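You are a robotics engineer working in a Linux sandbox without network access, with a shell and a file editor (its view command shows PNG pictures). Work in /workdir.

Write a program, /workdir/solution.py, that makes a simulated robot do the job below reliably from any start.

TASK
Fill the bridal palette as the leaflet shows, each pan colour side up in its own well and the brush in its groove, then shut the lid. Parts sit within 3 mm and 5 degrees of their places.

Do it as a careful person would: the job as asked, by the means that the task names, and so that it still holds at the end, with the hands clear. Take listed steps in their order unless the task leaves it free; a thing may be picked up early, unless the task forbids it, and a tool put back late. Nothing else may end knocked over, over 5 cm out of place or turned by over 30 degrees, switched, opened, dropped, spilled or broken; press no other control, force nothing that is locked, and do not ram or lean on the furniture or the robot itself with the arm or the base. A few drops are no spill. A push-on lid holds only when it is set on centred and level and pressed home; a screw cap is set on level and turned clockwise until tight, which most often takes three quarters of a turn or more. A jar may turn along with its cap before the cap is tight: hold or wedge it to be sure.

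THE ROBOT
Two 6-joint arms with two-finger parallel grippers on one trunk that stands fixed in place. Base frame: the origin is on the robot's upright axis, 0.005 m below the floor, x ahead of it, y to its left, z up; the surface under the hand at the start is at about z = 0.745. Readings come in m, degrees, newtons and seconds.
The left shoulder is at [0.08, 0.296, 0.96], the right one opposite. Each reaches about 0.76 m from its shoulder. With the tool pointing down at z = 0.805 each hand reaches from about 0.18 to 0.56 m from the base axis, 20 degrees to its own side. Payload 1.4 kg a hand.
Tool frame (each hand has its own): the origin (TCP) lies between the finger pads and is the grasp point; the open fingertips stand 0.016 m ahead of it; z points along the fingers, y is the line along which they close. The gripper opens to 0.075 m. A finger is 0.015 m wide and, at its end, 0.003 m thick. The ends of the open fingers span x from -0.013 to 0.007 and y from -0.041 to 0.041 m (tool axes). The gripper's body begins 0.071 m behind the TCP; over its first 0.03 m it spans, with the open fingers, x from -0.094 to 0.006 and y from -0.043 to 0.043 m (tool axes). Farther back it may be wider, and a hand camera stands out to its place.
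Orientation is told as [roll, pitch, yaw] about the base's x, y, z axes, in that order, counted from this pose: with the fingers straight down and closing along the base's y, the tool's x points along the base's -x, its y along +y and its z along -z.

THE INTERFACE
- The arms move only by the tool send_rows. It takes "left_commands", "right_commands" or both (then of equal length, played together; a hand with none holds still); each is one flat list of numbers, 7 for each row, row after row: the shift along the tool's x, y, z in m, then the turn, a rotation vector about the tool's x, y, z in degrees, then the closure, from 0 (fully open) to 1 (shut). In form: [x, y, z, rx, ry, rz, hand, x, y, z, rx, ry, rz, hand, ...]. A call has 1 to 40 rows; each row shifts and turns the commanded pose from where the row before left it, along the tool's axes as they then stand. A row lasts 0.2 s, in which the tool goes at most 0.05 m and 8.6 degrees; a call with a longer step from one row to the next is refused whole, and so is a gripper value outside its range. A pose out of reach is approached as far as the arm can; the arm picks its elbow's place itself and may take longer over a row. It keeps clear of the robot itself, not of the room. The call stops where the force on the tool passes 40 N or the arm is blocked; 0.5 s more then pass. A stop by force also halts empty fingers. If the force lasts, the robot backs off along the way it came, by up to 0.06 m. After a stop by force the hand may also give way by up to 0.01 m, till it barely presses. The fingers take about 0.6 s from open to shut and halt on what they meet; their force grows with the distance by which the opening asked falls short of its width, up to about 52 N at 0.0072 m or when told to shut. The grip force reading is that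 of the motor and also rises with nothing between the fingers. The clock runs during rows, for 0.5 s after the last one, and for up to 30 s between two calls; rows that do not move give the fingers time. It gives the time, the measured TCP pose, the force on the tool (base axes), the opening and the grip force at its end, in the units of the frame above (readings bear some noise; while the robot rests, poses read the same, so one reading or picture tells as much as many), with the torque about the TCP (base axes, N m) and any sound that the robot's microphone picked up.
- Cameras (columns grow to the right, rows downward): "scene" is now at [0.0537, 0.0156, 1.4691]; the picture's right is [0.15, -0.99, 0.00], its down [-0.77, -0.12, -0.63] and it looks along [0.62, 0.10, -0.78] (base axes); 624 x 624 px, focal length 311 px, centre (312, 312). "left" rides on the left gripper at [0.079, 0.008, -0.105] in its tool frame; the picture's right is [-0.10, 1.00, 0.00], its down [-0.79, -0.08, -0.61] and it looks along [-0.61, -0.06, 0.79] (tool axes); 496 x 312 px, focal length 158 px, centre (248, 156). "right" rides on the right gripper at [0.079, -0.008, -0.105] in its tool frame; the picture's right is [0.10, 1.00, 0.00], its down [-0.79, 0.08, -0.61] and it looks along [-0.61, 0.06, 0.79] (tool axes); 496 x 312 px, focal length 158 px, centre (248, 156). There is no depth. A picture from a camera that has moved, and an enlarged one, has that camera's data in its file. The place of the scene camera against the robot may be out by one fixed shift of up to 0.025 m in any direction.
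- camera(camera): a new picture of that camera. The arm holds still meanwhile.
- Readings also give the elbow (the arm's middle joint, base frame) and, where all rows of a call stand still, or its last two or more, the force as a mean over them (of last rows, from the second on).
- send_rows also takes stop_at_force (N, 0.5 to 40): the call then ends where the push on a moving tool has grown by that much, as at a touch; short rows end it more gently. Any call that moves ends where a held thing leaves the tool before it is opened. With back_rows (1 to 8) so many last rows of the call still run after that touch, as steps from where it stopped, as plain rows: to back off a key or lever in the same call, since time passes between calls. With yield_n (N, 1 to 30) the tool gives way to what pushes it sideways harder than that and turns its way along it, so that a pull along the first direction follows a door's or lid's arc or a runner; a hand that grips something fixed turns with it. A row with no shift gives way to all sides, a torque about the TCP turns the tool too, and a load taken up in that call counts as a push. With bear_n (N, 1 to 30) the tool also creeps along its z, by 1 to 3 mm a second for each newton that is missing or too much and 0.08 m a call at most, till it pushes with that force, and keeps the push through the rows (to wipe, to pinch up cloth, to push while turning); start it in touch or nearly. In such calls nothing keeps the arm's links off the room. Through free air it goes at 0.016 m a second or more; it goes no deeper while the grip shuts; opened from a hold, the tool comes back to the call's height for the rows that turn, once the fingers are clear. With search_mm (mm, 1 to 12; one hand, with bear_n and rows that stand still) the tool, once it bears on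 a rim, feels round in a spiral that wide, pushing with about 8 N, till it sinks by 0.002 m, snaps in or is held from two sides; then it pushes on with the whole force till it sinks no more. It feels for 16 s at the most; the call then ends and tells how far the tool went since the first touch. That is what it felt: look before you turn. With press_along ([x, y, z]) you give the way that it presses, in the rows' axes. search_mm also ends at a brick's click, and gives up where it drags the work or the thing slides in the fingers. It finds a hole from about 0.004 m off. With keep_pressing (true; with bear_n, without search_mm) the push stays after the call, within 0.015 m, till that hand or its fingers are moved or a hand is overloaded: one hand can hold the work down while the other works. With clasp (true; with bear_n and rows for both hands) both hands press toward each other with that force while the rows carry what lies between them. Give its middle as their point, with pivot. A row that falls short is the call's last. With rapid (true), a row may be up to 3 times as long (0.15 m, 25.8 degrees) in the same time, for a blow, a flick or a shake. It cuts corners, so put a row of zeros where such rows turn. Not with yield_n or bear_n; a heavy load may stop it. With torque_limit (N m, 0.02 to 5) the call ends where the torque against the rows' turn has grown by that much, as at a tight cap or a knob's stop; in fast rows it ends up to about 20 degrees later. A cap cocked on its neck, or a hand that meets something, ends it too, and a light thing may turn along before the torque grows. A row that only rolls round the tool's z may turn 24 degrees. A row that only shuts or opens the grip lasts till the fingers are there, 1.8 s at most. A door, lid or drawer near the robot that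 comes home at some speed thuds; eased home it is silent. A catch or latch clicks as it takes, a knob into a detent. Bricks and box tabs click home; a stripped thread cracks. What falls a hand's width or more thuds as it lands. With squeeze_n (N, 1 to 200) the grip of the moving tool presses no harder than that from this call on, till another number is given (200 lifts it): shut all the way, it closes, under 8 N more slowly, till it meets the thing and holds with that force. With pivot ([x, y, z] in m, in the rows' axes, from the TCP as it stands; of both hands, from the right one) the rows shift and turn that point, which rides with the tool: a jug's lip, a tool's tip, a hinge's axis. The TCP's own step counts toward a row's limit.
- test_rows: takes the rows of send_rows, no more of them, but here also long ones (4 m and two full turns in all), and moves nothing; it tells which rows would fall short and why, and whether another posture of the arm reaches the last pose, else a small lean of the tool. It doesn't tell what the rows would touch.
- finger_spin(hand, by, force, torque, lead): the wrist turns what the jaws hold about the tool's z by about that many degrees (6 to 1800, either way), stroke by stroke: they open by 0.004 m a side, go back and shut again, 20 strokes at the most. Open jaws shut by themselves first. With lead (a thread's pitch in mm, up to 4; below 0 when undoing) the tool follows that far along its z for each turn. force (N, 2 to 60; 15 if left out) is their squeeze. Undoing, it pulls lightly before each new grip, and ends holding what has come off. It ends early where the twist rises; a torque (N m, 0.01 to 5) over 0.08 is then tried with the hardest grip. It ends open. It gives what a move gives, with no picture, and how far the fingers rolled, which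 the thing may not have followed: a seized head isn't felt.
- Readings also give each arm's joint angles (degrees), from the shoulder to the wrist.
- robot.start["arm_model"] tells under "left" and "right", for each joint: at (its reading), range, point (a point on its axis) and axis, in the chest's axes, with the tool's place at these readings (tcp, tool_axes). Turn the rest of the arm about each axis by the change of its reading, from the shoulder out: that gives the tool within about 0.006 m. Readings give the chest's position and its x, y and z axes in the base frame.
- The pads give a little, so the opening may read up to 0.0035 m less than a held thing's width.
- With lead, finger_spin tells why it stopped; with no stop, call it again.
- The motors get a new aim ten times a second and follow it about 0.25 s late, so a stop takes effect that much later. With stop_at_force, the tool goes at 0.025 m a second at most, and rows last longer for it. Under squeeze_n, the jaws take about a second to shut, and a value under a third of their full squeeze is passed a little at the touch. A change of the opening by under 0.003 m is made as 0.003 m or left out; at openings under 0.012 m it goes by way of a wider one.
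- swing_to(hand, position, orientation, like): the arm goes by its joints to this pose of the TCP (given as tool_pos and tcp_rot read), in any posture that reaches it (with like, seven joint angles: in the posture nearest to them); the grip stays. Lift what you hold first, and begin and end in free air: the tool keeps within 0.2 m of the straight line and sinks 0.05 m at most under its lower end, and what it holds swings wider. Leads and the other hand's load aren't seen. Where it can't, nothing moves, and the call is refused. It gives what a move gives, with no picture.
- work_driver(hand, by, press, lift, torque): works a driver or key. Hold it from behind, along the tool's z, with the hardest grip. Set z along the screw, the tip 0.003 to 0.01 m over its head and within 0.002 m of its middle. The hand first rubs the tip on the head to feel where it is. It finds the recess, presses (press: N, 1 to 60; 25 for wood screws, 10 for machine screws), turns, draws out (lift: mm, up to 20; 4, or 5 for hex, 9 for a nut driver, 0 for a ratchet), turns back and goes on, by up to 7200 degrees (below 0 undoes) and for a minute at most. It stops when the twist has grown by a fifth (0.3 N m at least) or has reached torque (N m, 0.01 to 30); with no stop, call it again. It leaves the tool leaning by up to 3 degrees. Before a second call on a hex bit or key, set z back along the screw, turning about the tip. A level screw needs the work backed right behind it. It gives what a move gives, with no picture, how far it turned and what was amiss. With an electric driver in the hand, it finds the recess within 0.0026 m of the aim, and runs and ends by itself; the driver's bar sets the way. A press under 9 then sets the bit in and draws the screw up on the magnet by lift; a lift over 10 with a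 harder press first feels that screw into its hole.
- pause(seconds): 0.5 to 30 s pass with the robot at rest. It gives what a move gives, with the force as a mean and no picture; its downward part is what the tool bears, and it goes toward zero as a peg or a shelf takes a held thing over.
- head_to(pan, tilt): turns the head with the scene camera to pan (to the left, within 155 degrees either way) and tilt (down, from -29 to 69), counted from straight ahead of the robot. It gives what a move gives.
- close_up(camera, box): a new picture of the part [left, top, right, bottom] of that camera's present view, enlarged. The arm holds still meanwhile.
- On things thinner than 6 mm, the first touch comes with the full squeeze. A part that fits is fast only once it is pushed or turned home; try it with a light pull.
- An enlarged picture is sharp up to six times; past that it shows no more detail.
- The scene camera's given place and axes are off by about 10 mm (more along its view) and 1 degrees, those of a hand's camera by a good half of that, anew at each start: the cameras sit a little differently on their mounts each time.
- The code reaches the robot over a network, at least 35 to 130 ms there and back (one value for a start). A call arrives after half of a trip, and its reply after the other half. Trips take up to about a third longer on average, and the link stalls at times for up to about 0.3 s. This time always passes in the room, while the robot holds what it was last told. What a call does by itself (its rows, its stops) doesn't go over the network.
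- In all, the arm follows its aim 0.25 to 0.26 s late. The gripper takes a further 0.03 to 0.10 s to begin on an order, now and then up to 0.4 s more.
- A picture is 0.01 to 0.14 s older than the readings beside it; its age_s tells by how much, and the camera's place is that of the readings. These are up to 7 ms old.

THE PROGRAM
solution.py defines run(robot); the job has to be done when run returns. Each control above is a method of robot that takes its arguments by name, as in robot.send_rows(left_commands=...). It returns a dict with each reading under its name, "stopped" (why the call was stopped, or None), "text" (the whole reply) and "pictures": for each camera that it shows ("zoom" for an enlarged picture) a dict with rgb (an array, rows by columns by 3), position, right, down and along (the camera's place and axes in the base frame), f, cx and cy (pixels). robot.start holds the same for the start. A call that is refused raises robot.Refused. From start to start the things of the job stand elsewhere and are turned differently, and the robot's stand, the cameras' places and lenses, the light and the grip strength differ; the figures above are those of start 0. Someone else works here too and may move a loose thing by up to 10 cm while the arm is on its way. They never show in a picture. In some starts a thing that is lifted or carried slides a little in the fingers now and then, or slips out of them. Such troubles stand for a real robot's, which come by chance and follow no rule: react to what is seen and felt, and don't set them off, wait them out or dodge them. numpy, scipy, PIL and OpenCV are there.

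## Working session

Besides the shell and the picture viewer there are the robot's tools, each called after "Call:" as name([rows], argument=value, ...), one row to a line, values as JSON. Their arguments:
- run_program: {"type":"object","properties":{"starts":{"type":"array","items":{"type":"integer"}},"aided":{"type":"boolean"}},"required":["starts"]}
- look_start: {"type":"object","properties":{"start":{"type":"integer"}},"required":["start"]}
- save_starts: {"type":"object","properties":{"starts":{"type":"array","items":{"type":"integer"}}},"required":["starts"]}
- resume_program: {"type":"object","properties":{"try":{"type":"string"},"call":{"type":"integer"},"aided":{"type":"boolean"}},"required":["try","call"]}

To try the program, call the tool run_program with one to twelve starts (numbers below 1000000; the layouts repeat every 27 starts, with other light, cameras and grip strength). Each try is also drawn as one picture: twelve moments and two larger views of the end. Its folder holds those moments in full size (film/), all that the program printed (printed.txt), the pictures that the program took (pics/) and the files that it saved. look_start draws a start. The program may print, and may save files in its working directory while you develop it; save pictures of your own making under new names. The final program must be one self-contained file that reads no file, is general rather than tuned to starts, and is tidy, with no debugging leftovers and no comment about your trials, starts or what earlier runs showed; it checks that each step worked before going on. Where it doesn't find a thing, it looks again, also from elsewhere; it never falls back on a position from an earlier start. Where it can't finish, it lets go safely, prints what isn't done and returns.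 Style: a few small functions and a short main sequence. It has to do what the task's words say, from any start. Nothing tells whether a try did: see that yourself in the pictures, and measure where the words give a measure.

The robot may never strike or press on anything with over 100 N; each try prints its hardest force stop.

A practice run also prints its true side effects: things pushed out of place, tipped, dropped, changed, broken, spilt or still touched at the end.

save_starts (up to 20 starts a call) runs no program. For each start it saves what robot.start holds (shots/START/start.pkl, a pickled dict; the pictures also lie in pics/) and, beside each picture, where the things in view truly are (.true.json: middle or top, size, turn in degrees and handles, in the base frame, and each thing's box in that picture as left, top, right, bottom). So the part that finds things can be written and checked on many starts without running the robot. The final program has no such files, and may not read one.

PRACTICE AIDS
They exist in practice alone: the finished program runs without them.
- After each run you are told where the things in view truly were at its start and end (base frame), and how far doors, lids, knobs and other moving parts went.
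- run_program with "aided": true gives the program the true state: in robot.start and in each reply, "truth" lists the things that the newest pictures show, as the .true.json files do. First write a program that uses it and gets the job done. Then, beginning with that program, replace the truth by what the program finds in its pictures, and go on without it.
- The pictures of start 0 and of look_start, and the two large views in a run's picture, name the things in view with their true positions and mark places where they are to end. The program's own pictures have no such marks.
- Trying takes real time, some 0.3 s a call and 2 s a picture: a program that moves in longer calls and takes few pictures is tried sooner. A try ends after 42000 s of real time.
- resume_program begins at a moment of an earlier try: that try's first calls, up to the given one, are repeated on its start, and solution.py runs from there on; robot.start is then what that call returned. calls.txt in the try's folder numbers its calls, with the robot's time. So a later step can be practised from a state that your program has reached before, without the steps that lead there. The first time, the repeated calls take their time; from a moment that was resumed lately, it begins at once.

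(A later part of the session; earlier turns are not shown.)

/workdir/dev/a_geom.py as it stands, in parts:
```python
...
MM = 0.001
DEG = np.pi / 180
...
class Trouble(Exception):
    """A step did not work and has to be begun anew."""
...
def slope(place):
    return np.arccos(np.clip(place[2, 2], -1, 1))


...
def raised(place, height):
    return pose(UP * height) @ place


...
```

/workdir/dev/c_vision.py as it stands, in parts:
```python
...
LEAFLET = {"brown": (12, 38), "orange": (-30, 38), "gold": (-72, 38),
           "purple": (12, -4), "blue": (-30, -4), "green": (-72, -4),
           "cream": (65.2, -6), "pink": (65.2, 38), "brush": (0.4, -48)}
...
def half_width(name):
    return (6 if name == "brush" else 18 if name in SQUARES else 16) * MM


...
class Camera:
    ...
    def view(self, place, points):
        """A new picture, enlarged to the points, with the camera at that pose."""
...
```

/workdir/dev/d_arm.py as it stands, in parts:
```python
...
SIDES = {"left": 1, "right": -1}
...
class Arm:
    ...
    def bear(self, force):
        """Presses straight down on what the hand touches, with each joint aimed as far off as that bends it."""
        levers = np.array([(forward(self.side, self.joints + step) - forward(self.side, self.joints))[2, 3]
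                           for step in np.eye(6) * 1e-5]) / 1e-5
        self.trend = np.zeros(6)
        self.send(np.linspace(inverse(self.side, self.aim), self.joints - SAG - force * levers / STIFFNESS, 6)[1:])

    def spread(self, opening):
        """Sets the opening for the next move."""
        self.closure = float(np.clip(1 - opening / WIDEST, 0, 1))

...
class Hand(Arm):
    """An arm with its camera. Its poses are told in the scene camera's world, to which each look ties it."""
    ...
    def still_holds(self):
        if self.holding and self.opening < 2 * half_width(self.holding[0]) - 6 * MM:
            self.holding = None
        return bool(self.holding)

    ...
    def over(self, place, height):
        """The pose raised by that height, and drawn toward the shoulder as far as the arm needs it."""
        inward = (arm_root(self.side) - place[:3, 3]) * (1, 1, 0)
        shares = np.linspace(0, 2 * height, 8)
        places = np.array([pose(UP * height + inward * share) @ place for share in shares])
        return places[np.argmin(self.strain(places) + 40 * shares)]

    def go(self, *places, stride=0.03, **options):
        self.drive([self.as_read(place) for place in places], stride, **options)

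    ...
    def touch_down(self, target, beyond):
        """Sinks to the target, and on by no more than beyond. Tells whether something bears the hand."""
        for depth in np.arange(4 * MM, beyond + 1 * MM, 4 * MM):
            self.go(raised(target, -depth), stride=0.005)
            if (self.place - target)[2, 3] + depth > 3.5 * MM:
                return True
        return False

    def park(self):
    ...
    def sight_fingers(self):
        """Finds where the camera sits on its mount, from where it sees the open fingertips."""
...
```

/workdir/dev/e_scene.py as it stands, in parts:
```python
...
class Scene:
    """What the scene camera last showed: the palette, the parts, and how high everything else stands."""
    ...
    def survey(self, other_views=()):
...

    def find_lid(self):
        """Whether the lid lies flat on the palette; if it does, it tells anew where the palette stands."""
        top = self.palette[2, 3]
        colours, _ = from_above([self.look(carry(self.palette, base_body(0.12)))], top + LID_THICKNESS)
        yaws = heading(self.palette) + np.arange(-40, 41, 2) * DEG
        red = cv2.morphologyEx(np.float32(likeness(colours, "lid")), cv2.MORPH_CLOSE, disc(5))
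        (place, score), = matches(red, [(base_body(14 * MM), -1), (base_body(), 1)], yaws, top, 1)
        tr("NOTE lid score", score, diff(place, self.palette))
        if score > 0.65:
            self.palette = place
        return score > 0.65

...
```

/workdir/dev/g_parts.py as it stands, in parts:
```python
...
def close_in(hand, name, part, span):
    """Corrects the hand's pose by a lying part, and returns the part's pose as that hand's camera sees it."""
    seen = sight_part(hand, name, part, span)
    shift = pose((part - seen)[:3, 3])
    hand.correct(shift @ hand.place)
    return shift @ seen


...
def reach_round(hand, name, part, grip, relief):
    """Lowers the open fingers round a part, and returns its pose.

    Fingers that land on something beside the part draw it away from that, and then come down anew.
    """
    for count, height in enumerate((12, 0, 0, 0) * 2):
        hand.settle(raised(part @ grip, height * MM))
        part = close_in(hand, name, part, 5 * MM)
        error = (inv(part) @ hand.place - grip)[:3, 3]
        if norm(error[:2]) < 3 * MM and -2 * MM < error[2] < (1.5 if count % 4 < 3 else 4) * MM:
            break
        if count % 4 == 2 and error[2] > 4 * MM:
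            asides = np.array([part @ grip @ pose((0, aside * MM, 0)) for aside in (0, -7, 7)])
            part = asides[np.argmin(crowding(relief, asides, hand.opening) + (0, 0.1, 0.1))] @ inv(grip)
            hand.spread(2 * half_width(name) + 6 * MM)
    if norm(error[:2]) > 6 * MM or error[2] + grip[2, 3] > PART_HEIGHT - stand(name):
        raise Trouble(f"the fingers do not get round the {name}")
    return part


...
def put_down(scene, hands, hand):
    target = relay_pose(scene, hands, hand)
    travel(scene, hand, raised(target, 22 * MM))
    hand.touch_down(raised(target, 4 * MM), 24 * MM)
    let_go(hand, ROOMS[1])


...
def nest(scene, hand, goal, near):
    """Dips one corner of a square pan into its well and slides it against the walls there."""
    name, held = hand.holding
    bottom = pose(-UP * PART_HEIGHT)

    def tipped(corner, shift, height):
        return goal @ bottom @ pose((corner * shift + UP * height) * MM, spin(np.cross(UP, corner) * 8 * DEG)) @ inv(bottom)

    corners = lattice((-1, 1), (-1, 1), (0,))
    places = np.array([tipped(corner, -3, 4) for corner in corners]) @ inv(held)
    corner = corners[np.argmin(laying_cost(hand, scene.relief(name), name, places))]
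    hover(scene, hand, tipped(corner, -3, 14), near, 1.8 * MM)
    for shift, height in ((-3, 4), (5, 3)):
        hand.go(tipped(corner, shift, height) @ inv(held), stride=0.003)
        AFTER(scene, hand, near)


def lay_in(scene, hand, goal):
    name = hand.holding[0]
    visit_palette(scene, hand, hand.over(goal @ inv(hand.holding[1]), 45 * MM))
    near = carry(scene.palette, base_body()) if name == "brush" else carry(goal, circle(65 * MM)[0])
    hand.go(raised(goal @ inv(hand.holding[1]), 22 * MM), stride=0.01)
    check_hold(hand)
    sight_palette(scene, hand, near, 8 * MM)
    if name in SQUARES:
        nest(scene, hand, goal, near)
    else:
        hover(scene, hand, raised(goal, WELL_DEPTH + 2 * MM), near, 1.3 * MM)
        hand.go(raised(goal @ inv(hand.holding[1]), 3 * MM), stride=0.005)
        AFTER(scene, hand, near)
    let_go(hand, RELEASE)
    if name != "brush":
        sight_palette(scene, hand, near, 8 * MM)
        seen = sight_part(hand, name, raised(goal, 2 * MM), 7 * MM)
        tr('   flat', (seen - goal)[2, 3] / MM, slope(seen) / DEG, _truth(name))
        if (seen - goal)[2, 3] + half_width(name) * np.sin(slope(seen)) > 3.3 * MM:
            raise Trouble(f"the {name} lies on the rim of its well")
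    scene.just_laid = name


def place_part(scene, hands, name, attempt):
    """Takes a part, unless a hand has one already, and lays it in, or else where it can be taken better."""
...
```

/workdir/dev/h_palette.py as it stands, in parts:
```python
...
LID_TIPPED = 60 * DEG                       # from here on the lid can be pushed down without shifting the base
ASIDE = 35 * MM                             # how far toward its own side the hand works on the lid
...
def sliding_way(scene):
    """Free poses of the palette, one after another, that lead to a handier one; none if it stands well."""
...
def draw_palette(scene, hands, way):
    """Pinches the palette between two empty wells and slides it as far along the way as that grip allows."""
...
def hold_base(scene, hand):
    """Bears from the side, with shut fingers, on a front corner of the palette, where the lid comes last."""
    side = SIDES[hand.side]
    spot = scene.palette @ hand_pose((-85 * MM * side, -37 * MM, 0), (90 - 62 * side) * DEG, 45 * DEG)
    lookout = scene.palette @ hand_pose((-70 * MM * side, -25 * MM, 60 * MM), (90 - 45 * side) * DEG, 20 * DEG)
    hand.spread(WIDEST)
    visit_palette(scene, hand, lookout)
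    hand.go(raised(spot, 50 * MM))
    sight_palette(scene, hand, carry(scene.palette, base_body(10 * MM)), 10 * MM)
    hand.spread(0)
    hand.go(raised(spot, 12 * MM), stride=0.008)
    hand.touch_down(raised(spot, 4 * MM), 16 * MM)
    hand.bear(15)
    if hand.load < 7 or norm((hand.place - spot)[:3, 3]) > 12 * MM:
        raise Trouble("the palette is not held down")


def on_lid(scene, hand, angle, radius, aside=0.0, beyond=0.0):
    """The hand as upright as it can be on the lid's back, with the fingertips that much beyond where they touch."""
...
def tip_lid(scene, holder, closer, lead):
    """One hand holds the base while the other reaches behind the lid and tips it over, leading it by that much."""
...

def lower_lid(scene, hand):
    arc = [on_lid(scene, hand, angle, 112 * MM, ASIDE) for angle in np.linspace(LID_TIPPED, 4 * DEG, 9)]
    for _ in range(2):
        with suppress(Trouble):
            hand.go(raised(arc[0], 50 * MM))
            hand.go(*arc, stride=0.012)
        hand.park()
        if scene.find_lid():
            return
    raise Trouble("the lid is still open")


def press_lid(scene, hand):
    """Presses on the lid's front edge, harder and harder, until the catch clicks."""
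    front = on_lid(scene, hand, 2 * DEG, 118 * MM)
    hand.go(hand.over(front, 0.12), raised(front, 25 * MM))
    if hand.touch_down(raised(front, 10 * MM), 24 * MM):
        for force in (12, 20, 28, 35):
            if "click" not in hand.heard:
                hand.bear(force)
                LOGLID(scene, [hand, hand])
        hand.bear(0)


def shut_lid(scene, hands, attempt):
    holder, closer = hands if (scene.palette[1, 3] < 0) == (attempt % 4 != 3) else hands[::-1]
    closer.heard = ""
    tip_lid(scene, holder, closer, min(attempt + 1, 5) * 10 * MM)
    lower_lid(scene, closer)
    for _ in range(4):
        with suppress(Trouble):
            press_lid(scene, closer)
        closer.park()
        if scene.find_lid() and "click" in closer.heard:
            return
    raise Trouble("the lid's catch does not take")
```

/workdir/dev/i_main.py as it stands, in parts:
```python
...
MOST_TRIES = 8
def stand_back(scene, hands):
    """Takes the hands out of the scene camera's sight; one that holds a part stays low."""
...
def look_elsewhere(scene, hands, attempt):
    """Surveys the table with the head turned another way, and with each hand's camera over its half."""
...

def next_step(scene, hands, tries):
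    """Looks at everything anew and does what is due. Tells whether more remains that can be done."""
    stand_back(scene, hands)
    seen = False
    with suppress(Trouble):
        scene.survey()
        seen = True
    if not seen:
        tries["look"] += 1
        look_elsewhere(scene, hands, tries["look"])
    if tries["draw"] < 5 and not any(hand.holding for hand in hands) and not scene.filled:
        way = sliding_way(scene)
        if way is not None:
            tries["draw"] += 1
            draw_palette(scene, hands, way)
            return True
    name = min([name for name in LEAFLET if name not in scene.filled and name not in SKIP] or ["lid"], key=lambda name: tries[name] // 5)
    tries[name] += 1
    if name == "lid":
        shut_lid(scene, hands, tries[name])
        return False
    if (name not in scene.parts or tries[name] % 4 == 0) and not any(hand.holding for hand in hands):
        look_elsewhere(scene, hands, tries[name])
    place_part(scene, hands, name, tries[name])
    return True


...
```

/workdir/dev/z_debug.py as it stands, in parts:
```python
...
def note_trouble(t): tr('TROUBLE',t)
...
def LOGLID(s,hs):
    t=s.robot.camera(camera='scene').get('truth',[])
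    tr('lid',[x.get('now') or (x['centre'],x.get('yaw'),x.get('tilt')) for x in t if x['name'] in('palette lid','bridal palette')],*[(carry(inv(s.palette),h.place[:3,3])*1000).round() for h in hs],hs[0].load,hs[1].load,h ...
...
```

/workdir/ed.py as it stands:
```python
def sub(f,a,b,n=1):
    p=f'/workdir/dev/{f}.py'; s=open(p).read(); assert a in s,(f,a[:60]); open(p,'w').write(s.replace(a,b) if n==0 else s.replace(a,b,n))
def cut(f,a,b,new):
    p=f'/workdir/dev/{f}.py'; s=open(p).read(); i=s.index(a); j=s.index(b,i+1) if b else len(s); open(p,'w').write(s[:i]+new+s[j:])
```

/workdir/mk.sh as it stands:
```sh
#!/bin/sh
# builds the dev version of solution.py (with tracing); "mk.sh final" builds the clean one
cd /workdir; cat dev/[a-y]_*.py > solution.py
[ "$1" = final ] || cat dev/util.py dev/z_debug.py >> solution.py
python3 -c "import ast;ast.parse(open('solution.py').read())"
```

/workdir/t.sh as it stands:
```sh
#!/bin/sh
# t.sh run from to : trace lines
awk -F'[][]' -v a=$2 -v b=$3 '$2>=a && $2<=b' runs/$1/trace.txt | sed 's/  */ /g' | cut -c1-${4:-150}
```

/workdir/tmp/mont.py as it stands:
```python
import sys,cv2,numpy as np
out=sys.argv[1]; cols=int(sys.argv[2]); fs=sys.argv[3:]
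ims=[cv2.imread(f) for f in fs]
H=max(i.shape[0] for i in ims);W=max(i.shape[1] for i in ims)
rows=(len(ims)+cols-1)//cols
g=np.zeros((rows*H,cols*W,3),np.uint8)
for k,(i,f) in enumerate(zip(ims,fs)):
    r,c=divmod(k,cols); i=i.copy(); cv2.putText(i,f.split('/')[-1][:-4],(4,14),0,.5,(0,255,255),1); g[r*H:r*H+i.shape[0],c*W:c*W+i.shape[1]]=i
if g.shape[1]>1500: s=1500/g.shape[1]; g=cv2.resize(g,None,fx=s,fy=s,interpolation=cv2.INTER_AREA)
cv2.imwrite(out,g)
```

```bash
cd /workdir && cat > tmp/ne.py <<'E'
# nest stages: measured / true
import sys,re
for d in sys.argv[1:]:
    L=[re.sub(r' +',' ',l) for l in open(d+'/trace.txt')]; name=''
    for i,l in enumerate(L):
        if 'PART' in l: name=l.split()[-1]
        if ' hold ' in l: tip=L[i-1].replace(']','').split()[-1]
        if 'let_go' in l and name in('cream','pink') and all('pal q' in L[i-k] for k in(1,2,3)):
            f=lambda l:(lambda m:(','.join(f'{float(x):.0f}' for x in m[0].split())+'/'+','.join(f'{float(x):.0f}' for x in m[-1].split()))+' t'+l.split()[-1])(re.findall(r'\[([^]]*)\]',l.split('seat')[1]))
            end=[x for x in L[i:] if 'survey' in x][0].split('TRUE')[1]; ok=float(re.findall(r'\[([^]]*)\]',end)[0].split()[2])<1.5
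            print(d[6:].replace('start',''),l.split()[0],name[0],' | '.join(f(L[k]) for k in(i-3,i-2,i-1)),'yaw',L[i-1].split('yaw')[1].split()[0],'tip',tip,'ok' if ok else 'BAD'+end[5:].strip())
E
python3 tmp/ne.py runs/02[012]_* | sed 's/-0\b/0/g'; grep -h ' flat ' runs/022_*/trace.txt | awk '{print $3+17*sin($4/57.3),$6}' | sort -n | awk '{printf "%.1f%s ",$1,substr($2,1,2)}'
```

```text
20_10 [265] c -1,-2,13/-2,-3,14 t12 | 0,-3,6/0,-3,6 t12 | 2,2,5/1,1,6 t13 yaw 0.9 tip -4.69 ok
20_10 [324] p -2,0,15/-3,-1,15 t12 | -1,-3,7/-2,-4,7 t12 | 2,1,5/0,1,6 t14 yaw 0.7 tip -4.69 ok
20_11 [268] c -1,-2,13/-4,-2,13 t12 | 0,-3,6/-2,-3,6 t12 | 2,2,5/1,0,6 t13 yaw 1.0 tip -4.79 ok
20_11 [302] p 1,0,15/2,-2,15 t11 | 2,-1,6/2,-2,7 t12 | -2,1,5/-1,1,5 t12 yaw -1.0 tip -5.06 ok
20_8 [281] c 0,-1,13/-1,-1,13 t11 | 0,-1,5/0,-2,5 t12 | 2,2,4/2,1,5 t13 yaw 1.1 tip -5.29 ok
20_8 [328] p 1,-1,15/2,-1,15 t12 | 1,-1,6/2,-1,6 t12 | 0,2,6/1,1,6 t13 yaw 0.1 tip -7.28 BAD[2.2 0.7 3. ] 11
20_8 [379] p -1,0,12/-2,1,13 t11 | 0,0,4/-1,1,5 t11 | 1,-2,5/1,-1,6 t12 yaw 1.0 tip -1.85 ok
20_9 [281] c 0,0,14/-2,-1,14 t11 | 0,-4,6/-1,-4,6 t12 | 2,1,5/0,1,5 t13 yaw 1.0 tip -5.48 ok
20_9 [323] p 2,0,13/3,-2,12 t12 | -1,-2,5/0,-3,6 t12 | -2,3,5/-1,1,5 t12 yaw 0.4 tip -6.51 ok
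21_10 [270] c 0,-1,13/-1,-2,14 t12 | 0,-3,5/-1,-4,6 t12 | 1,1,5/0,0,6 t13 yaw 0.8 tip -6.38 ok
21_10 [341] p 1,2,14/2,2,15 t10 | 2,-1,6/3,-1,6 t10 | 1,-1,4/2,-2,5 t10 yaw 0.6 tip -5.55 BAD[4.1 0.2 4. ] 11
21_10 [384] p -2,-1,16/-3,-1,16 t13 | 0,-2,6/-2,-3,7 t13 | 0,1,6/-1,1,7 t13 yaw 0.5 tip -2.24 ok
21_12 [251] c -2,-2,14/-3,-2,10 t11 | -2,-1,10/-3,-1,6 t12 | -1,1,10/-2,1,6 t13 yaw 0.5 tip -5.55 BADm [-1.3 0.1 3. ] 10
21_12 [286] c -2,-1,14/-2,-2,14 t12 | 0,-4,5/0,-5,5 t12 | 2,2,4/1,1,5 t13 yaw 0.3 tip -5.01 ok
21_12 [355] p 2,0,14/2,2,13 t10 | 1,2,6/2,4,6 t11 | -2,-1,5/0,-1,5 t12 yaw 0.8 tip -4.67 ok
21_13 [278] c -1,-1,14/-2,-2,15 t12 | 0,-4,5/-1,-5,6 t12 | 2,2,4/0,1,5 t13 yaw 0.2 tip -6.71 ok
21_13 [320] p 3,-1,15/3,-1,15 t12 | 2,-2,7/2,-2,7 t12 | -1,2,5/-1,1,5 t13 yaw 0.9 tip -4.18 ok
21_13 [353] p -1,-1,14/-3,0,14 t12 | 0,-2,6/-2,-2,6 t13 | 2,1,5/0,1,5 t12 yaw 0.7 tip -4.22 ok
21_13 [390] p 0,2,15/1,3,15 t10 | 1,0,6/1,1,6 t10 | -2,-2,4/-1,-1,5 t11 yaw -1.1 tip -4.1 ok
21_13 [450] p 3,1,14/3,2,13 t10 | 3,0,6/4,1,6 t10 | -2,-2,5/-1,0,5 t11 yaw 0.9 tip -4.24 ok
21_13 [488] p 1,0,12/2,1,12 t10 | 2,0,6/3,1,6 t10 | -1,-2,4/0,0,4 t11 yaw 0.8 tip -4.28 ok
21_13 [560] p 1,1,14/2,1,13 t8 | 2,-1,6/3,-1,5 t8 | -2,-1,4/-1,0,4 t9 yaw 0.9 tip -4.19 ok
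21_13 [593] p 2,1,12/4,1,11 t9 | 2,1,6/4,1,6 t10 | -2,-1,5/-1,-1,5 t11 yaw -1.1 tip -3.99 ok
-1.0gr -0.9gr -0.7go -0.6pu -0.4bl -0.2bl -0.1or -0.1or -0.1bl -0.1gr -0.0br -0.0pu -0.0br 0.0or 0.1pu 0.1pu 0.1or 0.1or 0.2br 0.2pu 0.2br 0.2go 0.3go 0.3br 0.4bl 0.4br 0.4go 0.5cr 0.5pu 0.5cr 0.5bl 0.6or 0.6bl 0.7go 0.8go 0.8pi 0.9cr 0.9gr 1.0pi 1.0pi 1.0pi 1.1gr 1.4gr 1.6cr 1.9cr 2.0cr 3.1pi 3.1pi 7.4pi 7.5pi 8.1pi Traceback (most recent call last):
  File "/workdir/tmp/ne.py", line 10, in <module>
    end=[x for x in L[i:] if 'survey' in x][0].split('TRUE')[1]; ok=float(re.findall(r'\[([^]]*)\]',end)[0].split()[2])<1.5
        ~~~~~~~~~~~~~~~~~~~~~~~~~~~~~~~~~~~^^^
IndexError: list index out of range
```

```bash
cd /workdir && python3 tmp/ne.py runs/022_* | sed 's/-0\b/0/g' | grep -e _17 -e BAD; grep -h ' flat ' runs/022_*/trace.txt | awk '$3+17*sin($4/57.3)>1.8' | sed 's/  */ /g'; python3 tmp/ne.py runs/022_* | wc -l
```

```text
22_17 [285] c 3,-1,13/3,-2,13 t12 | 4,-3,6/4,-4,6 t13 | -1,2,5/0,0,5 t13 yaw 0.6 tip -6.27 ok
22_17 [353] p 3,1,11/3,1,11 t9 | 2,2,6/3,1,6 t10 | 1,1,6/2,1,6 t13 yaw -1.7 tip -5.41 BAD[4.1 3.2 6. ] 0
22_17 [391] p 1,0,14/3,1,14 t10 | 2,-2,6/4,-1,6 t10 | 0,-2,6/2,-1,5 t12 yaw -1.0 tip -6.41 BAD[6.1 0.3 3. ] 12
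22_17 [450] p -1,-3,14/-2,-4,14 t11 | -1,-3,6/-2,-4,6 t11 | 1,1,5/0,0,6 t12 yaw 0.8 tip -7.97 BAD[-1.9 0.1 3. ] 11
22_17 [581] p -1,-2,14/-1,-3,13 t12 | 0,-2,7/0,-4,6 t12 | 0,1,6/0,0,6 t14 yaw 0.7 tip -3.36 ok
[318] flat 1.56 1.57 TRUE cream [-0.2 0. 0. ] 0
[287] flat 1.51 1.19 TRUE cream [-0.1 -0.9 0. ] 0
[355] flat 7.40 0.17 TRUE pink [4.1 3.2 6. ] 0
[393] flat 4.37 12.65 TRUE pink [6.1 0.3 3. ] 12
[452] flat 3.51 13.35 TRUE pink [-1.9 0.1 3. ] 11
[583] flat 2.42 2.33 TRUE pink [ 0.8 -1. 0. ] 0
[330] flat 2.72 1.15 TRUE pink [-0.5 -0.1 0. ] 0
15
```

```bash
cd /workdir && ./t.sh 022_start16 94 160 130 | grep -v 'pal q' | head -24; ./t.sh 022_start18 99 165 110 | grep -v 'part q' | tail -12; rm -f tmp/a.png; python3 tmp/mont.py tmp/a.png 3 runs/022_start16/d09[6-9]_g*.jpg runs/022_start16/d1[01]?_g*.jpg
```

```text
[94] survey pal [0.374, -0.076, 0.774] -90.91 missing [] filled 2 [('orange', [0.2, 0.0], 0)] TRUE orange [-0.3 -0. 0. ] 0
[94] PART gold
[94] travel right [0.413, -0.281, 0.84] yaw 25 lean 11 strain 0.03
[96] part q 1.00 corr [ -3.2 -5. -1.3 27.8 -25.8 2.7] tilt 21.2 tip [-6.44 2.99 63.72]
[98] part q 0.94 corr [ -0.1 -1.9 0.6 -7.9 -12.2 -6.3] tilt 30.0 tip [-3.92 8.74 18.99]
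[102] part q 0.91 corr [0.7 2.1 1.8 0.9 0.4 0.5] tilt 29.7 tip [-2.77 3.32 -0.59]
[106] part q 0.93 corr [ 0.6 -0.7 -1.1 0.1 -0. 0. ] tilt 29.8 tip [-4.66 3.89 -4.39]
[110] part q 0.96 corr [-0.2 -1.4 -0.3 -0.1 -0. -0. ] tilt 29.8 tip [-4.59 3.84 -4.44]
[114] part q 0.53 corr None None
[114] TROUBLE the gold is not where it was
[119] survey pal [0.374, -0.076, 0.774] -90.91 missing [] filled 2 [('orange', [0.2, 0.0], 0)] TRUE orange [-0.3 -0. 0. ] 0
[119] PART gold
[119] travel right [0.408, -0.276, 0.837] yaw 0 lean 27 strain 0.09
[121] part q 0.72 corr [-0.4 -5.5 -0.2 0.3 -3.3 0.1] tilt 21.2 tip [-7.39 5.37 59.73]
[123] part q 0.65 corr [ 0.4 -1. -0.1 -0.1 0.2 -0.1] tilt 21.0 tip [-7.01 2.4 17.56]
[127] part q 0.94 corr [ 0.4 0.5 -0.4 -0.8 0.5 -0.3] tilt 20.5 tip [-6.63 -0.28 0.37]
[131] part q 0.91 corr [ 0.6 2.3 -0.5 0.8 0.5 0.3] tilt 20.0 tip [ -7.72 -0.9 -11.49]
[135] part q 0.85 corr [ 0.2 -2.6 1.1 -0.1 -0.2 -0. ] tilt 20.1 tip [-1.58 2.9 -7.37]
[139] part q 0.85 corr [-0.5 0. -1. -0.1 0.2 -0. ] tilt 19.9 tip [ -5.95 -0.64 -10.26]
[143] part q 0.72 corr [-0.5 -0.1 0.9 0.1 -1.3 0.1] tilt 21.4 tip [ -5.2 -0.21 -10.99]
[143] hold 31.00 [-9.46 0.31 -7.64] seat [271. 3.4 21.8] tilt 21.4 yaw 1.3 TRUE [41.7 -0. 0. ] 0
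[143] lay_in
[143] travel right [0.409, -0.012, 0.817] yaw 59 lean 4 strain 0.06
[147] part q 0.91 corr [ 0. 0.1 -0.5 -1.6 0.2 -0.1] tilt 1.7 tip [-4.3 -7.87 -7.79]
[139] travel right [0.411, 0.084, 0.824] yaw 51 lean 31 strain 0.02
[141] pal q 0.97 corr [-3.6 9.1 0.3 -0.6 -0.6 0.5] seat [-10.6 -5.3 45.5] tilt 0.8 yaw -29.2 TRUE [42.7 0.5 0.
[143] hold 30.90 [-2.55 0.32 -2.66] seat [-0.3 0.1 21.7] tilt 0.4 yaw -29.9 TRUE [ 0.7 0.3 22. ] 1
[144] pal q 0.93 corr [ 0.5 0.3 0.1 -0. -0.2 -0. ] seat [-0.6 0.6 21.8] tilt 0.2 yaw -29.9 TRUE [ 0.7 0.3 22. 
[147] pal q 0.92 corr [-0.2 -0.5 -0.3 -0.1 0.1 -0. ] seat [0.1 0.4 7.4] tilt 0.2 yaw -29.9 TRUE [1.7 0.2 8. ] 
[149] pal q 0.93 corr [ 1.8 -1.1 0.3 0.1 0.2 -0. ] seat [0.1 0.9 4.5] tilt 0.1 yaw -30.0 TRUE [1.7 0.2 5. ] 1
[152] let_go moved [ 0.4 -0.8 47.1 0.1 0.1 0.1] 35.90 TRUE gold [1.7 0.2 5. ] 1
[153] pal q 0.78 corr [-1. -0. -1.1 -0.1 -0. 0. ] 
[154] flat -0.98 1.05 TRUE gold [0.7 0.3 0. ] 0
[159] survey pal [0.374, 0.012, 0.776] -89.49 missing [] filled 3 [('gold', [0.2, 0.0], 0)] TRUE gold [0.7 0.3
[159] PART purple
[159] travel left [0.443, 0.235, 0.844] yaw -11 lean 12 strain 0.01
```

View /workdir/tmp/a.png

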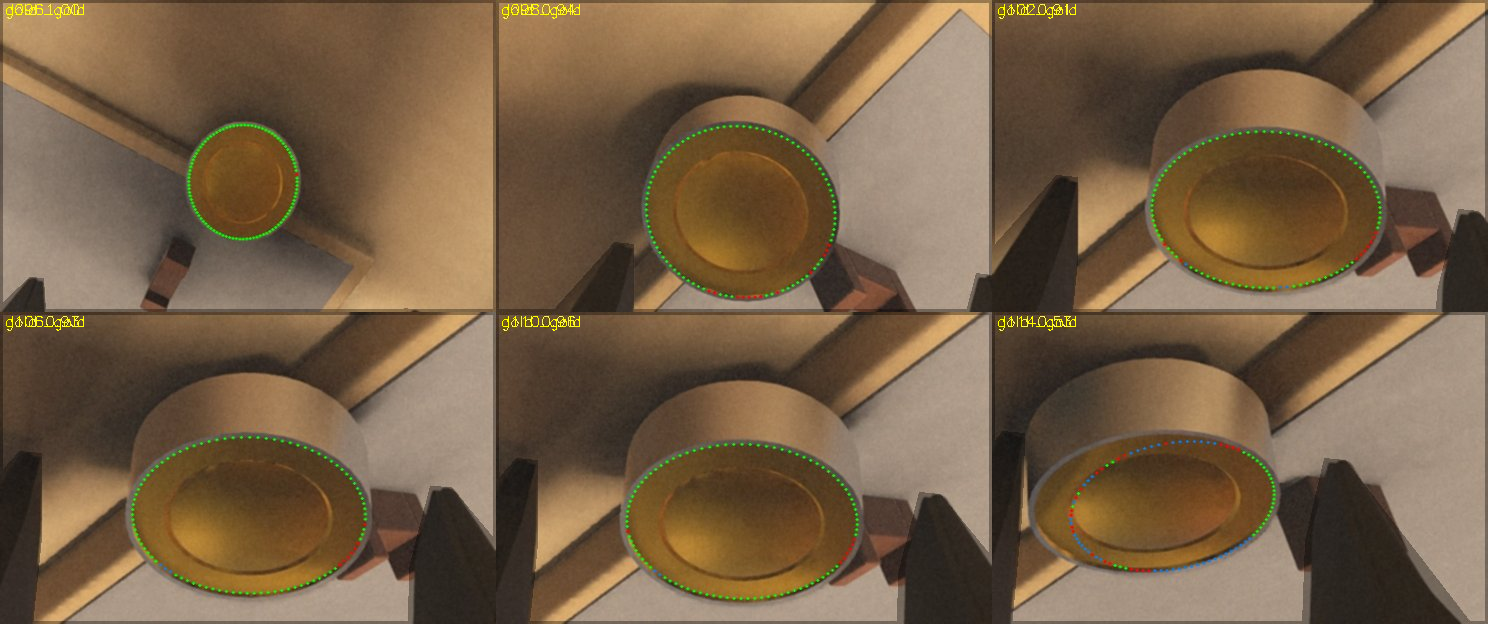

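```bash
cd /workdir && python3 - <<'E'
from ed import *
sub('g_parts','part = close_in(hand, name, part, 5 * MM)','part = close_in(hand, name, part, (5 if count % 4 < 3 else 9) * MM)')
sub('g_parts','''    for shift, height in ((-3, 4), (5, 3)):
        hand.go(tipped(corner, shift, height) @ inv(held), stride=0.003)
''','''    for stages in ([(-3, 4)], [(5, 3), (9, 4)]):
        hand.go(*[tipped(corner, *stage) @ inv(held) for stage in stages], stride=0.003)
''')
sub('g_parts','if (seen - goal)[2, 3] + half_width(name) * np.sin(slope(seen)) > 3.3 * MM:','if (seen - goal)[2, 3] > 4 * MM or slope(seen) > 6 * DEG:')
cut('h_palette','def lower_lid',None,'''def lower_lid(scene, hand):
    arc = [on_lid(scene, hand, angle, 112 * MM, ASIDE) for angle in np.linspace(LID_TIPPED, 4 * DEG, 9)]
    hand.go(raised(arc[0], 50 * MM))
    hand.go(*arc, stride=0.012)
    hand.park()
    if not scene.find_lid():
        raise Trouble("the lid is still open")


def press_lid(scene, hand):
    """Presses on the lid's front edge, harder and harder. Tells whether the catch clicked or bore more than it needs."""
    front = on_lid(scene, hand, 2 * DEG, 118 * MM)
    hand.go(hand.over(front, 0.12), raised(front, 25 * MM))
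    hand.heard, borne = "", 0
    if hand.touch_down(raised(front, 10 * MM), 24 * MM):
        for force in (12, 20, 28, 35, 40):
            if "click" not in hand.heard and borne < 30:
                hand.bear(force)
                borne = hand.load
        LOGLID(scene, [hand, hand])
        hand.bear(0)
    hand.park()
    return "click" in hand.heard or borne >= 30


def shut_lid(scene, hands, tries):
    """Goes on with the lid from where it stands. Tells whether it is shut and caught."""
    tries["lid"] += 1
    holder, closer = hands if (scene.palette[1, 3] < 0) == (tries["lid"] % 3 != 2) else hands[::-1]
    if scene.lid_is_up():
        tip_lid(scene, holder, closer, min(tries["lid"] + 1, 5) * 10 * MM)
        lower_lid(scene, closer)
    elif not scene.find_lid():
        lower_lid(scene, closer)
    return press_lid(scene, closer) and scene.find_lid()
''')
sub('h_palette','''    hand.go(raised(arc[0], 50 * MM))
''','''    hand.spread(0)
    hand.go(raised(arc[0], 50 * MM))
''')
sub('h_palette','''    hand.go(hand.over(front, 0.12)''','''    hand.spread(0)
    hand.go(hand.over(front, 0.12)''')
sub('e_scene','''    def find_lid(self):''','''    def lid_is_up(self):
        """Whether the filled palette still lies open to view."""
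        filled = dict(self.filled)
        try:
            self.survey()
            return len(self.filled) == len(filled)
        except Trouble:
            return False
        finally:
            self.filled = filled

    def find_lid(self):''')
cut('i_main','def next_step',None,'''def fill_palette(scene, hands, tries):
    """Looks at everything anew and deals with the part that is due. Tells whether all parts are in."""
    try:
        scene.survey()
    except Trouble:
        tries["look"] += 1
        look_elsewhere(scene, hands, tries["look"])
    due = [name for name in LEAFLET if name not in scene.filled]
    idle = not any(hand.holding for hand in hands)
    way = sliding_way(scene) if idle and not scene.filled and tries["draw"] < 5 else None
    if way is not None:
        tries["draw"] += 1
        draw_palette(scene, hands, way)
    elif due:
        name = min(due, key=lambda name: tries[name] > 8)
        tries[name] += 1
        if idle and (name not in scene.parts or tries[name] % 5 == 0):
            look_elsewhere(scene, hands, tries[name])
        place_part(scene, hands, name, tries[name])
    return not due


def persist(step, scene, hands):
    """Repeats a step until it tells that its work is done, or until one thing has been tried too often."""
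    tries, reason = Counter(), "it does not stay as it is put"
    while max(tries.values(), default=0) < MOST_TRIES:
        try:
            stand_back(scene, hands)
            if step(scene, hands, tries):
                return
        except (Trouble, scene.robot.Refused) as trouble:
            note_trouble(trouble)
            reason = str(trouble)
            tries[reason] += 1
    raise Trouble(reason)


def give_up(scene, hands, reason):
    for hand in hands:
        with suppress(Trouble, scene.robot.Refused):
            if hand.still_holds():
                put_down(scene, hands, hand)
            hand.park()
    undone = [f"the {name} is not laid in" for name in LEAFLET if name not in scene.filled] + ["the lid is not shut"]
    print(f"Not done: {', '.join(undone)}. Last trouble: {reason}.")


def run(robot):
    scene, hands = Scene(robot), [Hand(robot, side) for side in SIDES]
    try:
        for hand in hands:
            hand.park()
            hand.sight_fingers()
        persist(fill_palette, scene, hands)
        persist(shut_lid, scene, hands)
        print("The palette is filled and its lid is shut.")
    except (Trouble, robot.Refused) as trouble:
        give_up(scene, hands, trouble)
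''')
E
sed -i 's/^SKIP=()//' dev/z_debug.py; ./mk.sh; grep -n "aim" dev/h_palette.py dev/i_main.py
```

```text
dev/i_main.py:12:            hand.renew_aim()
```

Call:
run_program(starts=[19,20,21,23,24,25,26], aided=true)

```text
start 19: the program ran to its end; ended at 645 s after 455 calls; force stops 0; side effects: none; picture: runs/023_start19/film.png
truly, at the start (base frame, m): bridal palette middle [0.483, -0.03, 0.743], turned -91.0 degrees; eyeshadow pan middle [0.61, -0.334, 0.746], turned -134.0 degrees; eyeshadow pan middle [0.488, 0.169, 0.749], turned -96.0 degrees; eyeshadow pan middle [0.449, -0.261, 0.749], turned -139.0 degrees; eyeshadow pan middle [0.55, 0.197, 0.749], turned -1.0 degrees; eyeshadow pan middle [0.442, 0.254, 0.749], turned 111.0 degrees; eyeshadow pan middle [0.547, 0.134, 0.749], turned -99.0 degrees; blusher pan middle [0.612, 0.211, 0.749], turned -71.0 degrees; highlighter pan middle [0.507, -0.368, 0.747], turned -170.0 degrees; eyeshadow brush middle [0.442, -0.156, 0.74], turned -3.0 degrees; brush board middle [0.483, -0.266, 0.745], turned -96.0 degrees; pan board middle [0.531, 0.189, 0.739], turned -93.0 degrees; palette lid middle [0.607, -0.032, 0.793], turned to 135.0 degrees (shut 0.0, open 135.0)
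truly, at the end (base frame, m): bridal palette middle [0.39, -0.02, 0.743], turned -91.0 degrees; eyeshadow pan middle [0.428, 0.051, 0.751], turned -24.0 degrees; eyeshadow pan middle [0.428, 0.009, 0.751], turned -131.0 degrees; eyeshadow pan middle [0.428, -0.033, 0.751], turned -110.0 degrees; eyeshadow pan middle [0.387, 0.051, 0.751], turned -31.0 degrees; eyeshadow pan middle [0.386, 0.01, 0.751], turned 70.0 degrees; eyeshadow pan middle [0.385, -0.032, 0.751], turned -82.0 degrees; blusher pan middle [0.427, -0.085, 0.751], turned -91.0 degrees; highlighter pan middle [0.383, -0.085, 0.751], turned 179.0 degrees; eyeshadow brush middle [0.342, -0.019, 0.751], turned -91.0 degrees; brush board middle [0.484, -0.272, 0.745], turned -95.0 degrees; pan board middle [0.531, 0.189, 0.739], turned -93.0 degrees
truly, parts that move: palette lid turns from 0 (shut) to 135 (open) degrees: 135 at the start, -0 to 135 on the way, -0 at the end
The palette is filled and its lid is shut.

start 20: the program ran to its end; ended at 298 s after 189 calls; force stops 0; side effects: none; picture: runs/023_start20/film.png
truly, at the start (base frame, m): bridal palette middle [0.492, 0.047, 0.742], turned -90.0 degrees; eyeshadow pan middle [0.573, -0.257, 0.748], turned 0.0 degrees; eyeshadow pan middle [0.586, 0.275, 0.748], turned 134.0 degrees; eyeshadow pan middle [0.504, -0.124, 0.748], turned -157.0 degrees; eyeshadow pan middle [0.526, 0.218, 0.748], turned -99.0 degrees; eyeshadow pan middle [0.443, 0.24, 0.748], turned -145.0 degrees; eyeshadow pan middle [0.483, 0.344, 0.748], turned -153.0 degrees; blusher pan middle [0.593, 0.212, 0.748], turned 111.0 degrees; highlighter pan middle [0.554, -0.189, 0.748], turned -141.0 degrees; eyeshadow brush middle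 [0.459, -0.18, 0.756], turned -84.0 degrees; pan board middle [0.502, 0.282, 0.738], turned -85.0 degrees; brush board middle [0.55, -0.171, 0.744], turned -84.0 degrees; palette lid middle [0.616, 0.048, 0.792], turned to 135.0 degrees (shut 0.0, open 135.0)
truly, at the end (base frame, m): bridal palette middle [0.392, 0.033, 0.742], turned -89.0 degrees; eyeshadow pan middle [0.573, -0.257, 0.748], turned 0.0 degrees; eyeshadow pan middle [0.586, 0.275, 0.748], turned 134.0 degrees; eyeshadow pan middle [0.504, -0.124, 0.748], turned -157.0 degrees; eyeshadow pan middle [0.526, 0.218, 0.748], turned -99.0 degrees; eyeshadow pan middle [0.443, 0.24, 0.748], turned -145.0 degrees; eyeshadow pan middle [0.483, 0.344, 0.748], turned -153.0 degrees; blusher pan middle [0.593, 0.212, 0.748], turned 111.0 degrees; highlighter pan middle [0.554, -0.189, 0.748], turned -141.0 degrees; eyeshadow brush middle [0.459, -0.18, 0.756], turned -84.0 degrees; pan board middle [0.502, 0.282, 0.738], turned -85.0 degrees
truly, parts that move: palette lid turns from 0 (shut) to 135 (open) degrees: 135 at the start, 135 to 135 on the way, 135 at the end
Not done: the brown is not laid in, the orange is not laid in, the gold is not laid in, the purple is not laid in, the blue is not laid in, the green is not laid in, the cream is not laid in, the pink is not laid in, the brush is not laid in, the lid is not shut. Last trouble: the brown is not in the fingers.

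start 21: the program ran to its end; ended at 727 s after 523 calls; force stops 0; side effects: none; picture: runs/023_start21/film.png
truly, at the start (base frame, m): bridal palette middle [0.486, -0.013, 0.74], turned -85.0 degrees; eyeshadow pan middle [0.551, -0.319, 0.746], turned -52.0 degrees; eyeshadow pan middle [0.449, 0.129, 0.746], turned 64.0 degrees; eyeshadow pan middle [0.488, -0.286, 0.746], turned -45.0 degrees; eyeshadow pan middle [0.506, 0.166, 0.746], turned -5.0 degrees; eyeshadow pan middle [0.571, 0.257, 0.746], turned -129.0 degrees; eyeshadow pan middle [0.504, 0.22, 0.746], turned 102.0 degrees; blusher pan middle [0.565, 0.159, 0.746], turned 120.0 degrees; highlighter pan middle [0.566, -0.159, 0.746], turned 112.0 degrees; eyeshadow brush middle [0.633, -0.231, 0.745], turned -4.0 degrees; pan board middle [0.52, 0.203, 0.736], turned -88.0 degrees; palette lid middle [0.61, -0.002, 0.79], turned to 135.0 degrees (shut 0.0, open 135.0); brush board middle [0.531, -0.256, 0.742], turned -80.0 degrees
truly, at the end (base frame, m): bridal palette middle [0.362, -0.007, 0.74], turned -89.0 degrees; eyeshadow pan middle [0.399, 0.066, 0.748], turned 0.0 degrees; eyeshadow pan middle [0.4, 0.024, 0.748], turned 84.0 degrees; eyeshadow pan middle [0.4, -0.018, 0.748], turned -25.0 degrees; eyeshadow pan middle [0.357, 0.065, 0.748], turned -25.0 degrees; eyeshadow pan middle [0.358, 0.023, 0.748], turned -166.0 degrees; eyeshadow pan middle [0.358, -0.019, 0.748], turned 103.0 degrees; blusher pan middle [0.401, -0.071, 0.748], turned -179.0 degrees; highlighter pan middle [0.357, -0.072, 0.748], turned -89.0 degrees; eyeshadow brush middle [0.313, -0.006, 0.75], turned -89.0 degrees; brush board middle [0.531, -0.256, 0.742], turned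 -80.0 degrees; pan board middle [0.52, 0.203, 0.736], turned -88.0 degrees
truly, parts that move: palette lid turns from 0 (shut) to 135 (open) degrees: 135 at the start, -0 to 135 on the way, -0 at the end
The palette is filled and its lid is shut.

start 23: the program ran to its end; ended at 629 s after 446 calls; force stops 0; side effects: none; picture: runs/023_start23/film.png
truly, at the start (base frame, m): bridal palette middle [0.481, 0.065, 0.757], turned -79.0 degrees; eyeshadow pan middle [0.52, -0.107, 0.763], turned -157.0 degrees; eyeshadow pan middle [0.408, 0.342, 0.763], turned -164.0 degrees; eyeshadow pan middle [0.584, -0.245, 0.761], turned 63.0 degrees; eyeshadow pan middle [0.507, 0.232, 0.763], turned 138.0 degrees; eyeshadow pan middle [0.577, 0.348, 0.763], turned -114.0 degrees; eyeshadow pan middle [0.445, 0.252, 0.763], turned 13.0 degrees; blusher pan middle [0.51, 0.349, 0.763], turned 173.0 degrees; highlighter pan middle [0.582, -0.072, 0.763], turned -110.0 degrees; eyeshadow brush middle [0.499, -0.225, 0.763], turned -123.0 degrees; pan board middle [0.49, 0.304, 0.753], turned -87.0 degrees; palette lid middle [0.603, 0.088, 0.807], turned to 135.0 degrees (shut 0.0, open 135.0); brush board middle [0.548, -0.147, 0.759], turned -84.0 degrees
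truly, at the end (base frame, m): bridal palette middle [0.373, 0.064, 0.757], turned -93.0 degrees; eyeshadow pan middle [0.415, 0.133, 0.765], turned -169.0 degrees; eyeshadow pan middle [0.412, 0.091, 0.765], turned 154.0 degrees; eyeshadow pan middle [0.41, 0.05, 0.765], turned 116.0 degrees; eyeshadow pan middle [0.372, 0.136, 0.765], turned 107.0 degrees; eyeshadow pan middle [0.37, 0.094, 0.765], turned -156.0 degrees; eyeshadow pan middle [0.368, 0.052, 0.765], turned -9.0 degrees; blusher pan middle [0.407, -0.003, 0.765], turned 177.0 degrees; highlighter pan middle [0.364, -0.001, 0.765], turned -93.0 degrees; eyeshadow brush middle [0.325, 0.067, 0.765], turned -93.0 degrees; pan board middle [0.49, 0.304, 0.753], turned -87.0 degrees
truly, parts that move: palette lid turns from 0 (shut) to 135 (open) degrees: 135 at the start, -0 to 135 on the way, -0 at the end
The palette is filled and its lid is shut.

start 24: the program ran to its end; ended at 735 s after 513 calls; force stops 0; side effects: none; picture: runs/023_start24/film.png
truly, at the start (base frame, m): bridal palette middle [0.486, -0.006, 0.741], turned -83.0 degrees; eyeshadow pan middle [0.426, -0.297, 0.747], turned -25.0 degrees; eyeshadow pan middle [0.464, 0.268, 0.747], turned -96.0 degrees; eyeshadow pan middle [0.605, -0.275, 0.747], turned -102.0 degrees; eyeshadow pan middle [0.499, 0.184, 0.747], turned -2.0 degrees; eyeshadow pan middle [0.609, 0.253, 0.747], turned -96.0 degrees; eyeshadow pan middle [0.533, 0.236, 0.747], turned -15.0 degrees; blusher pan middle [0.563, 0.142, 0.747], turned 39.0 degrees; highlighter pan middle [0.494, -0.235, 0.747], turned 124.0 degrees; eyeshadow brush middle [0.33, -0.171, 0.739], turned -125.0 degrees; brush board middle [0.491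, -0.24, 0.743], turned -101.0 degrees; palette lid middle [0.609, 0.009, 0.791], turned to 135.0 degrees (shut 0.0, open 135.0)
truly, at the end (base frame, m): bridal palette middle [0.39, 0.005, 0.741], turned -91.0 degrees; eyeshadow pan middle [0.429, 0.035, 0.749], turned -147.0 degrees; eyeshadow pan middle [0.428, -0.008, 0.749], turned -67.0 degrees; eyeshadow pan middle [0.387, 0.077, 0.749], turned -31.0 degrees; blusher pan middle [0.427, -0.06, 0.749], turned 89.0 degrees; highlighter pan middle [0.383, -0.06, 0.749], turned 89.0 degrees; eyeshadow brush middle [0.342, 0.007, 0.749], turned -91.0 degrees; brush board middle [0.491, -0.24, 0.743], turned -101.0 degrees; pan board middle [0.53, 0.216, 0.737], turned -96.0 degrees
truly, parts that move: palette lid turns from 0 (shut) to 135 (open) degrees: 135 at the start, -0 to 135 on the way, -0 at the end
The palette is filled and its lid is shut.

start 25: the program ran to its end; ended at 503 s after 369 calls; force stops 0; side effects: none; picture: runs/023_start25/film.png
truly, at the start (base frame, m): bridal palette middle [0.498, -0.045, 0.744], turned -91.0 degrees; eyeshadow pan middle [0.584, -0.3, 0.75], turned -105.0 degrees; eyeshadow pan middle [0.597, 0.129, 0.75], turned -89.0 degrees; eyeshadow pan middle [0.508, -0.311, 0.75], turned -32.0 degrees; eyeshadow pan middle [0.519, 0.192, 0.75], turned -155.0 degrees; eyeshadow pan middle [0.577, 0.257, 0.75], turned 26.0 degrees; eyeshadow pan middle [0.446, 0.17, 0.75], turned -101.0 degrees; blusher pan middle [0.591, 0.191, 0.75], turned 174.0 degrees; highlighter pan middle [0.385, -0.168, 0.747], turned 178.0 degrees; eyeshadow brush middle [0.403, -0.241, 0.75], turned 147.0 degrees; pan board middle [0.523, 0.2, 0.74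], turned -101.0 degrees; brush board middle [0.503, -0.279, 0.746], turned -99.0 degrees; palette lid middle [0.622, -0.048, 0.794], turned to 135.0 degrees (shut 0.0, open 135.0)
truly, at the end (base frame, m): bridal palette middle [0.378, -0.021, 0.744], turned -90.0 degrees; eyeshadow pan middle [0.416, 0.051, 0.752], turned -54.0 degrees; eyeshadow pan middle [0.416, 0.009, 0.752], turned -100.0 degrees; eyeshadow pan middle [0.416, -0.033, 0.752], turned -2.0 degrees; eyeshadow pan middle [0.374, 0.051, 0.752], turned 180.0 degrees; eyeshadow pan middle [0.374, 0.009, 0.752], turned -14.0 degrees; eyeshadow pan middle [0.374, -0.033, 0.752], turned -111.0 degrees; blusher pan middle [0.415, -0.086, 0.752], turned 180.0 degrees; highlighter pan middle [0.372, -0.086, 0.752], turned 180.0 degrees; eyeshadow brush middle [0.33, -0.022, 0.752], turned -90.0 degrees; brush board middle [0.503, -0.279, 0.746], turned -99.0 degrees; pan board middle [0.523, 0.2, 0.74], turned -101.0 degrees
truly, parts that move: palette lid turns from 0 (shut) to 135 (open) degrees: 135 at the start, -0 to 135 on the way, -0 at the end
The palette is filled and its lid is shut.

start 26: the program ran to its end; ended at 614 s after 429 calls; force stops 0; side effects: none; picture: runs/023_start26/film.png
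truly, at the start (base frame, m): bridal palette middle [0.47, 0.031, 0.747], turned -81.0 degrees; eyeshadow pan middle [0.553, -0.28, 0.753], turned -108.0 degrees; eyeshadow pan middle [0.371, 0.302, 0.753], turned -107.0 degrees; eyeshadow pan middle [0.462, -0.225, 0.753], turned 70.0 degrees; eyeshadow pan middle [0.481, 0.227, 0.753], turned 48.0 degrees; eyeshadow pan middle [0.51, 0.297, 0.753], turned 172.0 degrees; eyeshadow pan middle [0.406, 0.235, 0.753], turned 75.0 degrees; blusher pan middle [0.537, 0.218, 0.753], turned -91.0 degrees; highlighter pan middle [0.659, -0.188, 0.75], turned 136.0 degrees; eyeshadow brush middle [0.437, -0.088, 0.745], turned -179.0 degrees; brush board middle [0.522, -0.193, 0.749], turned -83.0 degrees; pan board middle [0.458, 0.256, 0.743], turned -85.0 degrees
truly, at the end (base frame, m): bridal palette middle [0.38, 0.037, 0.747], turned -90.0 degrees; eyeshadow pan middle [0.418, 0.109, 0.755], turned -63.0 degrees; eyeshadow pan middle [0.418, 0.067, 0.755], turned -132.0 degrees; eyeshadow pan middle [0.418, 0.025, 0.755], turned 87.0 degrees; eyeshadow pan middle [0.375, 0.109, 0.755], turned 20.0 degrees; eyeshadow pan middle [0.376, 0.024, 0.755], turned 54.0 degrees; blusher pan middle [0.418, -0.028, 0.755], turned -90.0 degrees; highlighter pan middle [0.374, -0.028, 0.755], turned -180.0 degrees; eyeshadow brush middle [0.332, 0.038, 0.755], turned -90.0 degrees; pan board middle [0.458, 0.256, 0.743], turned -85.0 degrees; brush board middle [0.522, -0.193, 0.749], turned -83.0 degrees
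truly, parts that move: palette lid turns from 0 (shut) to 135 (open) degrees: 135 at the start, -0 to 135 on the way, -0 at the end
The palette is filled and its lid is shut.
```

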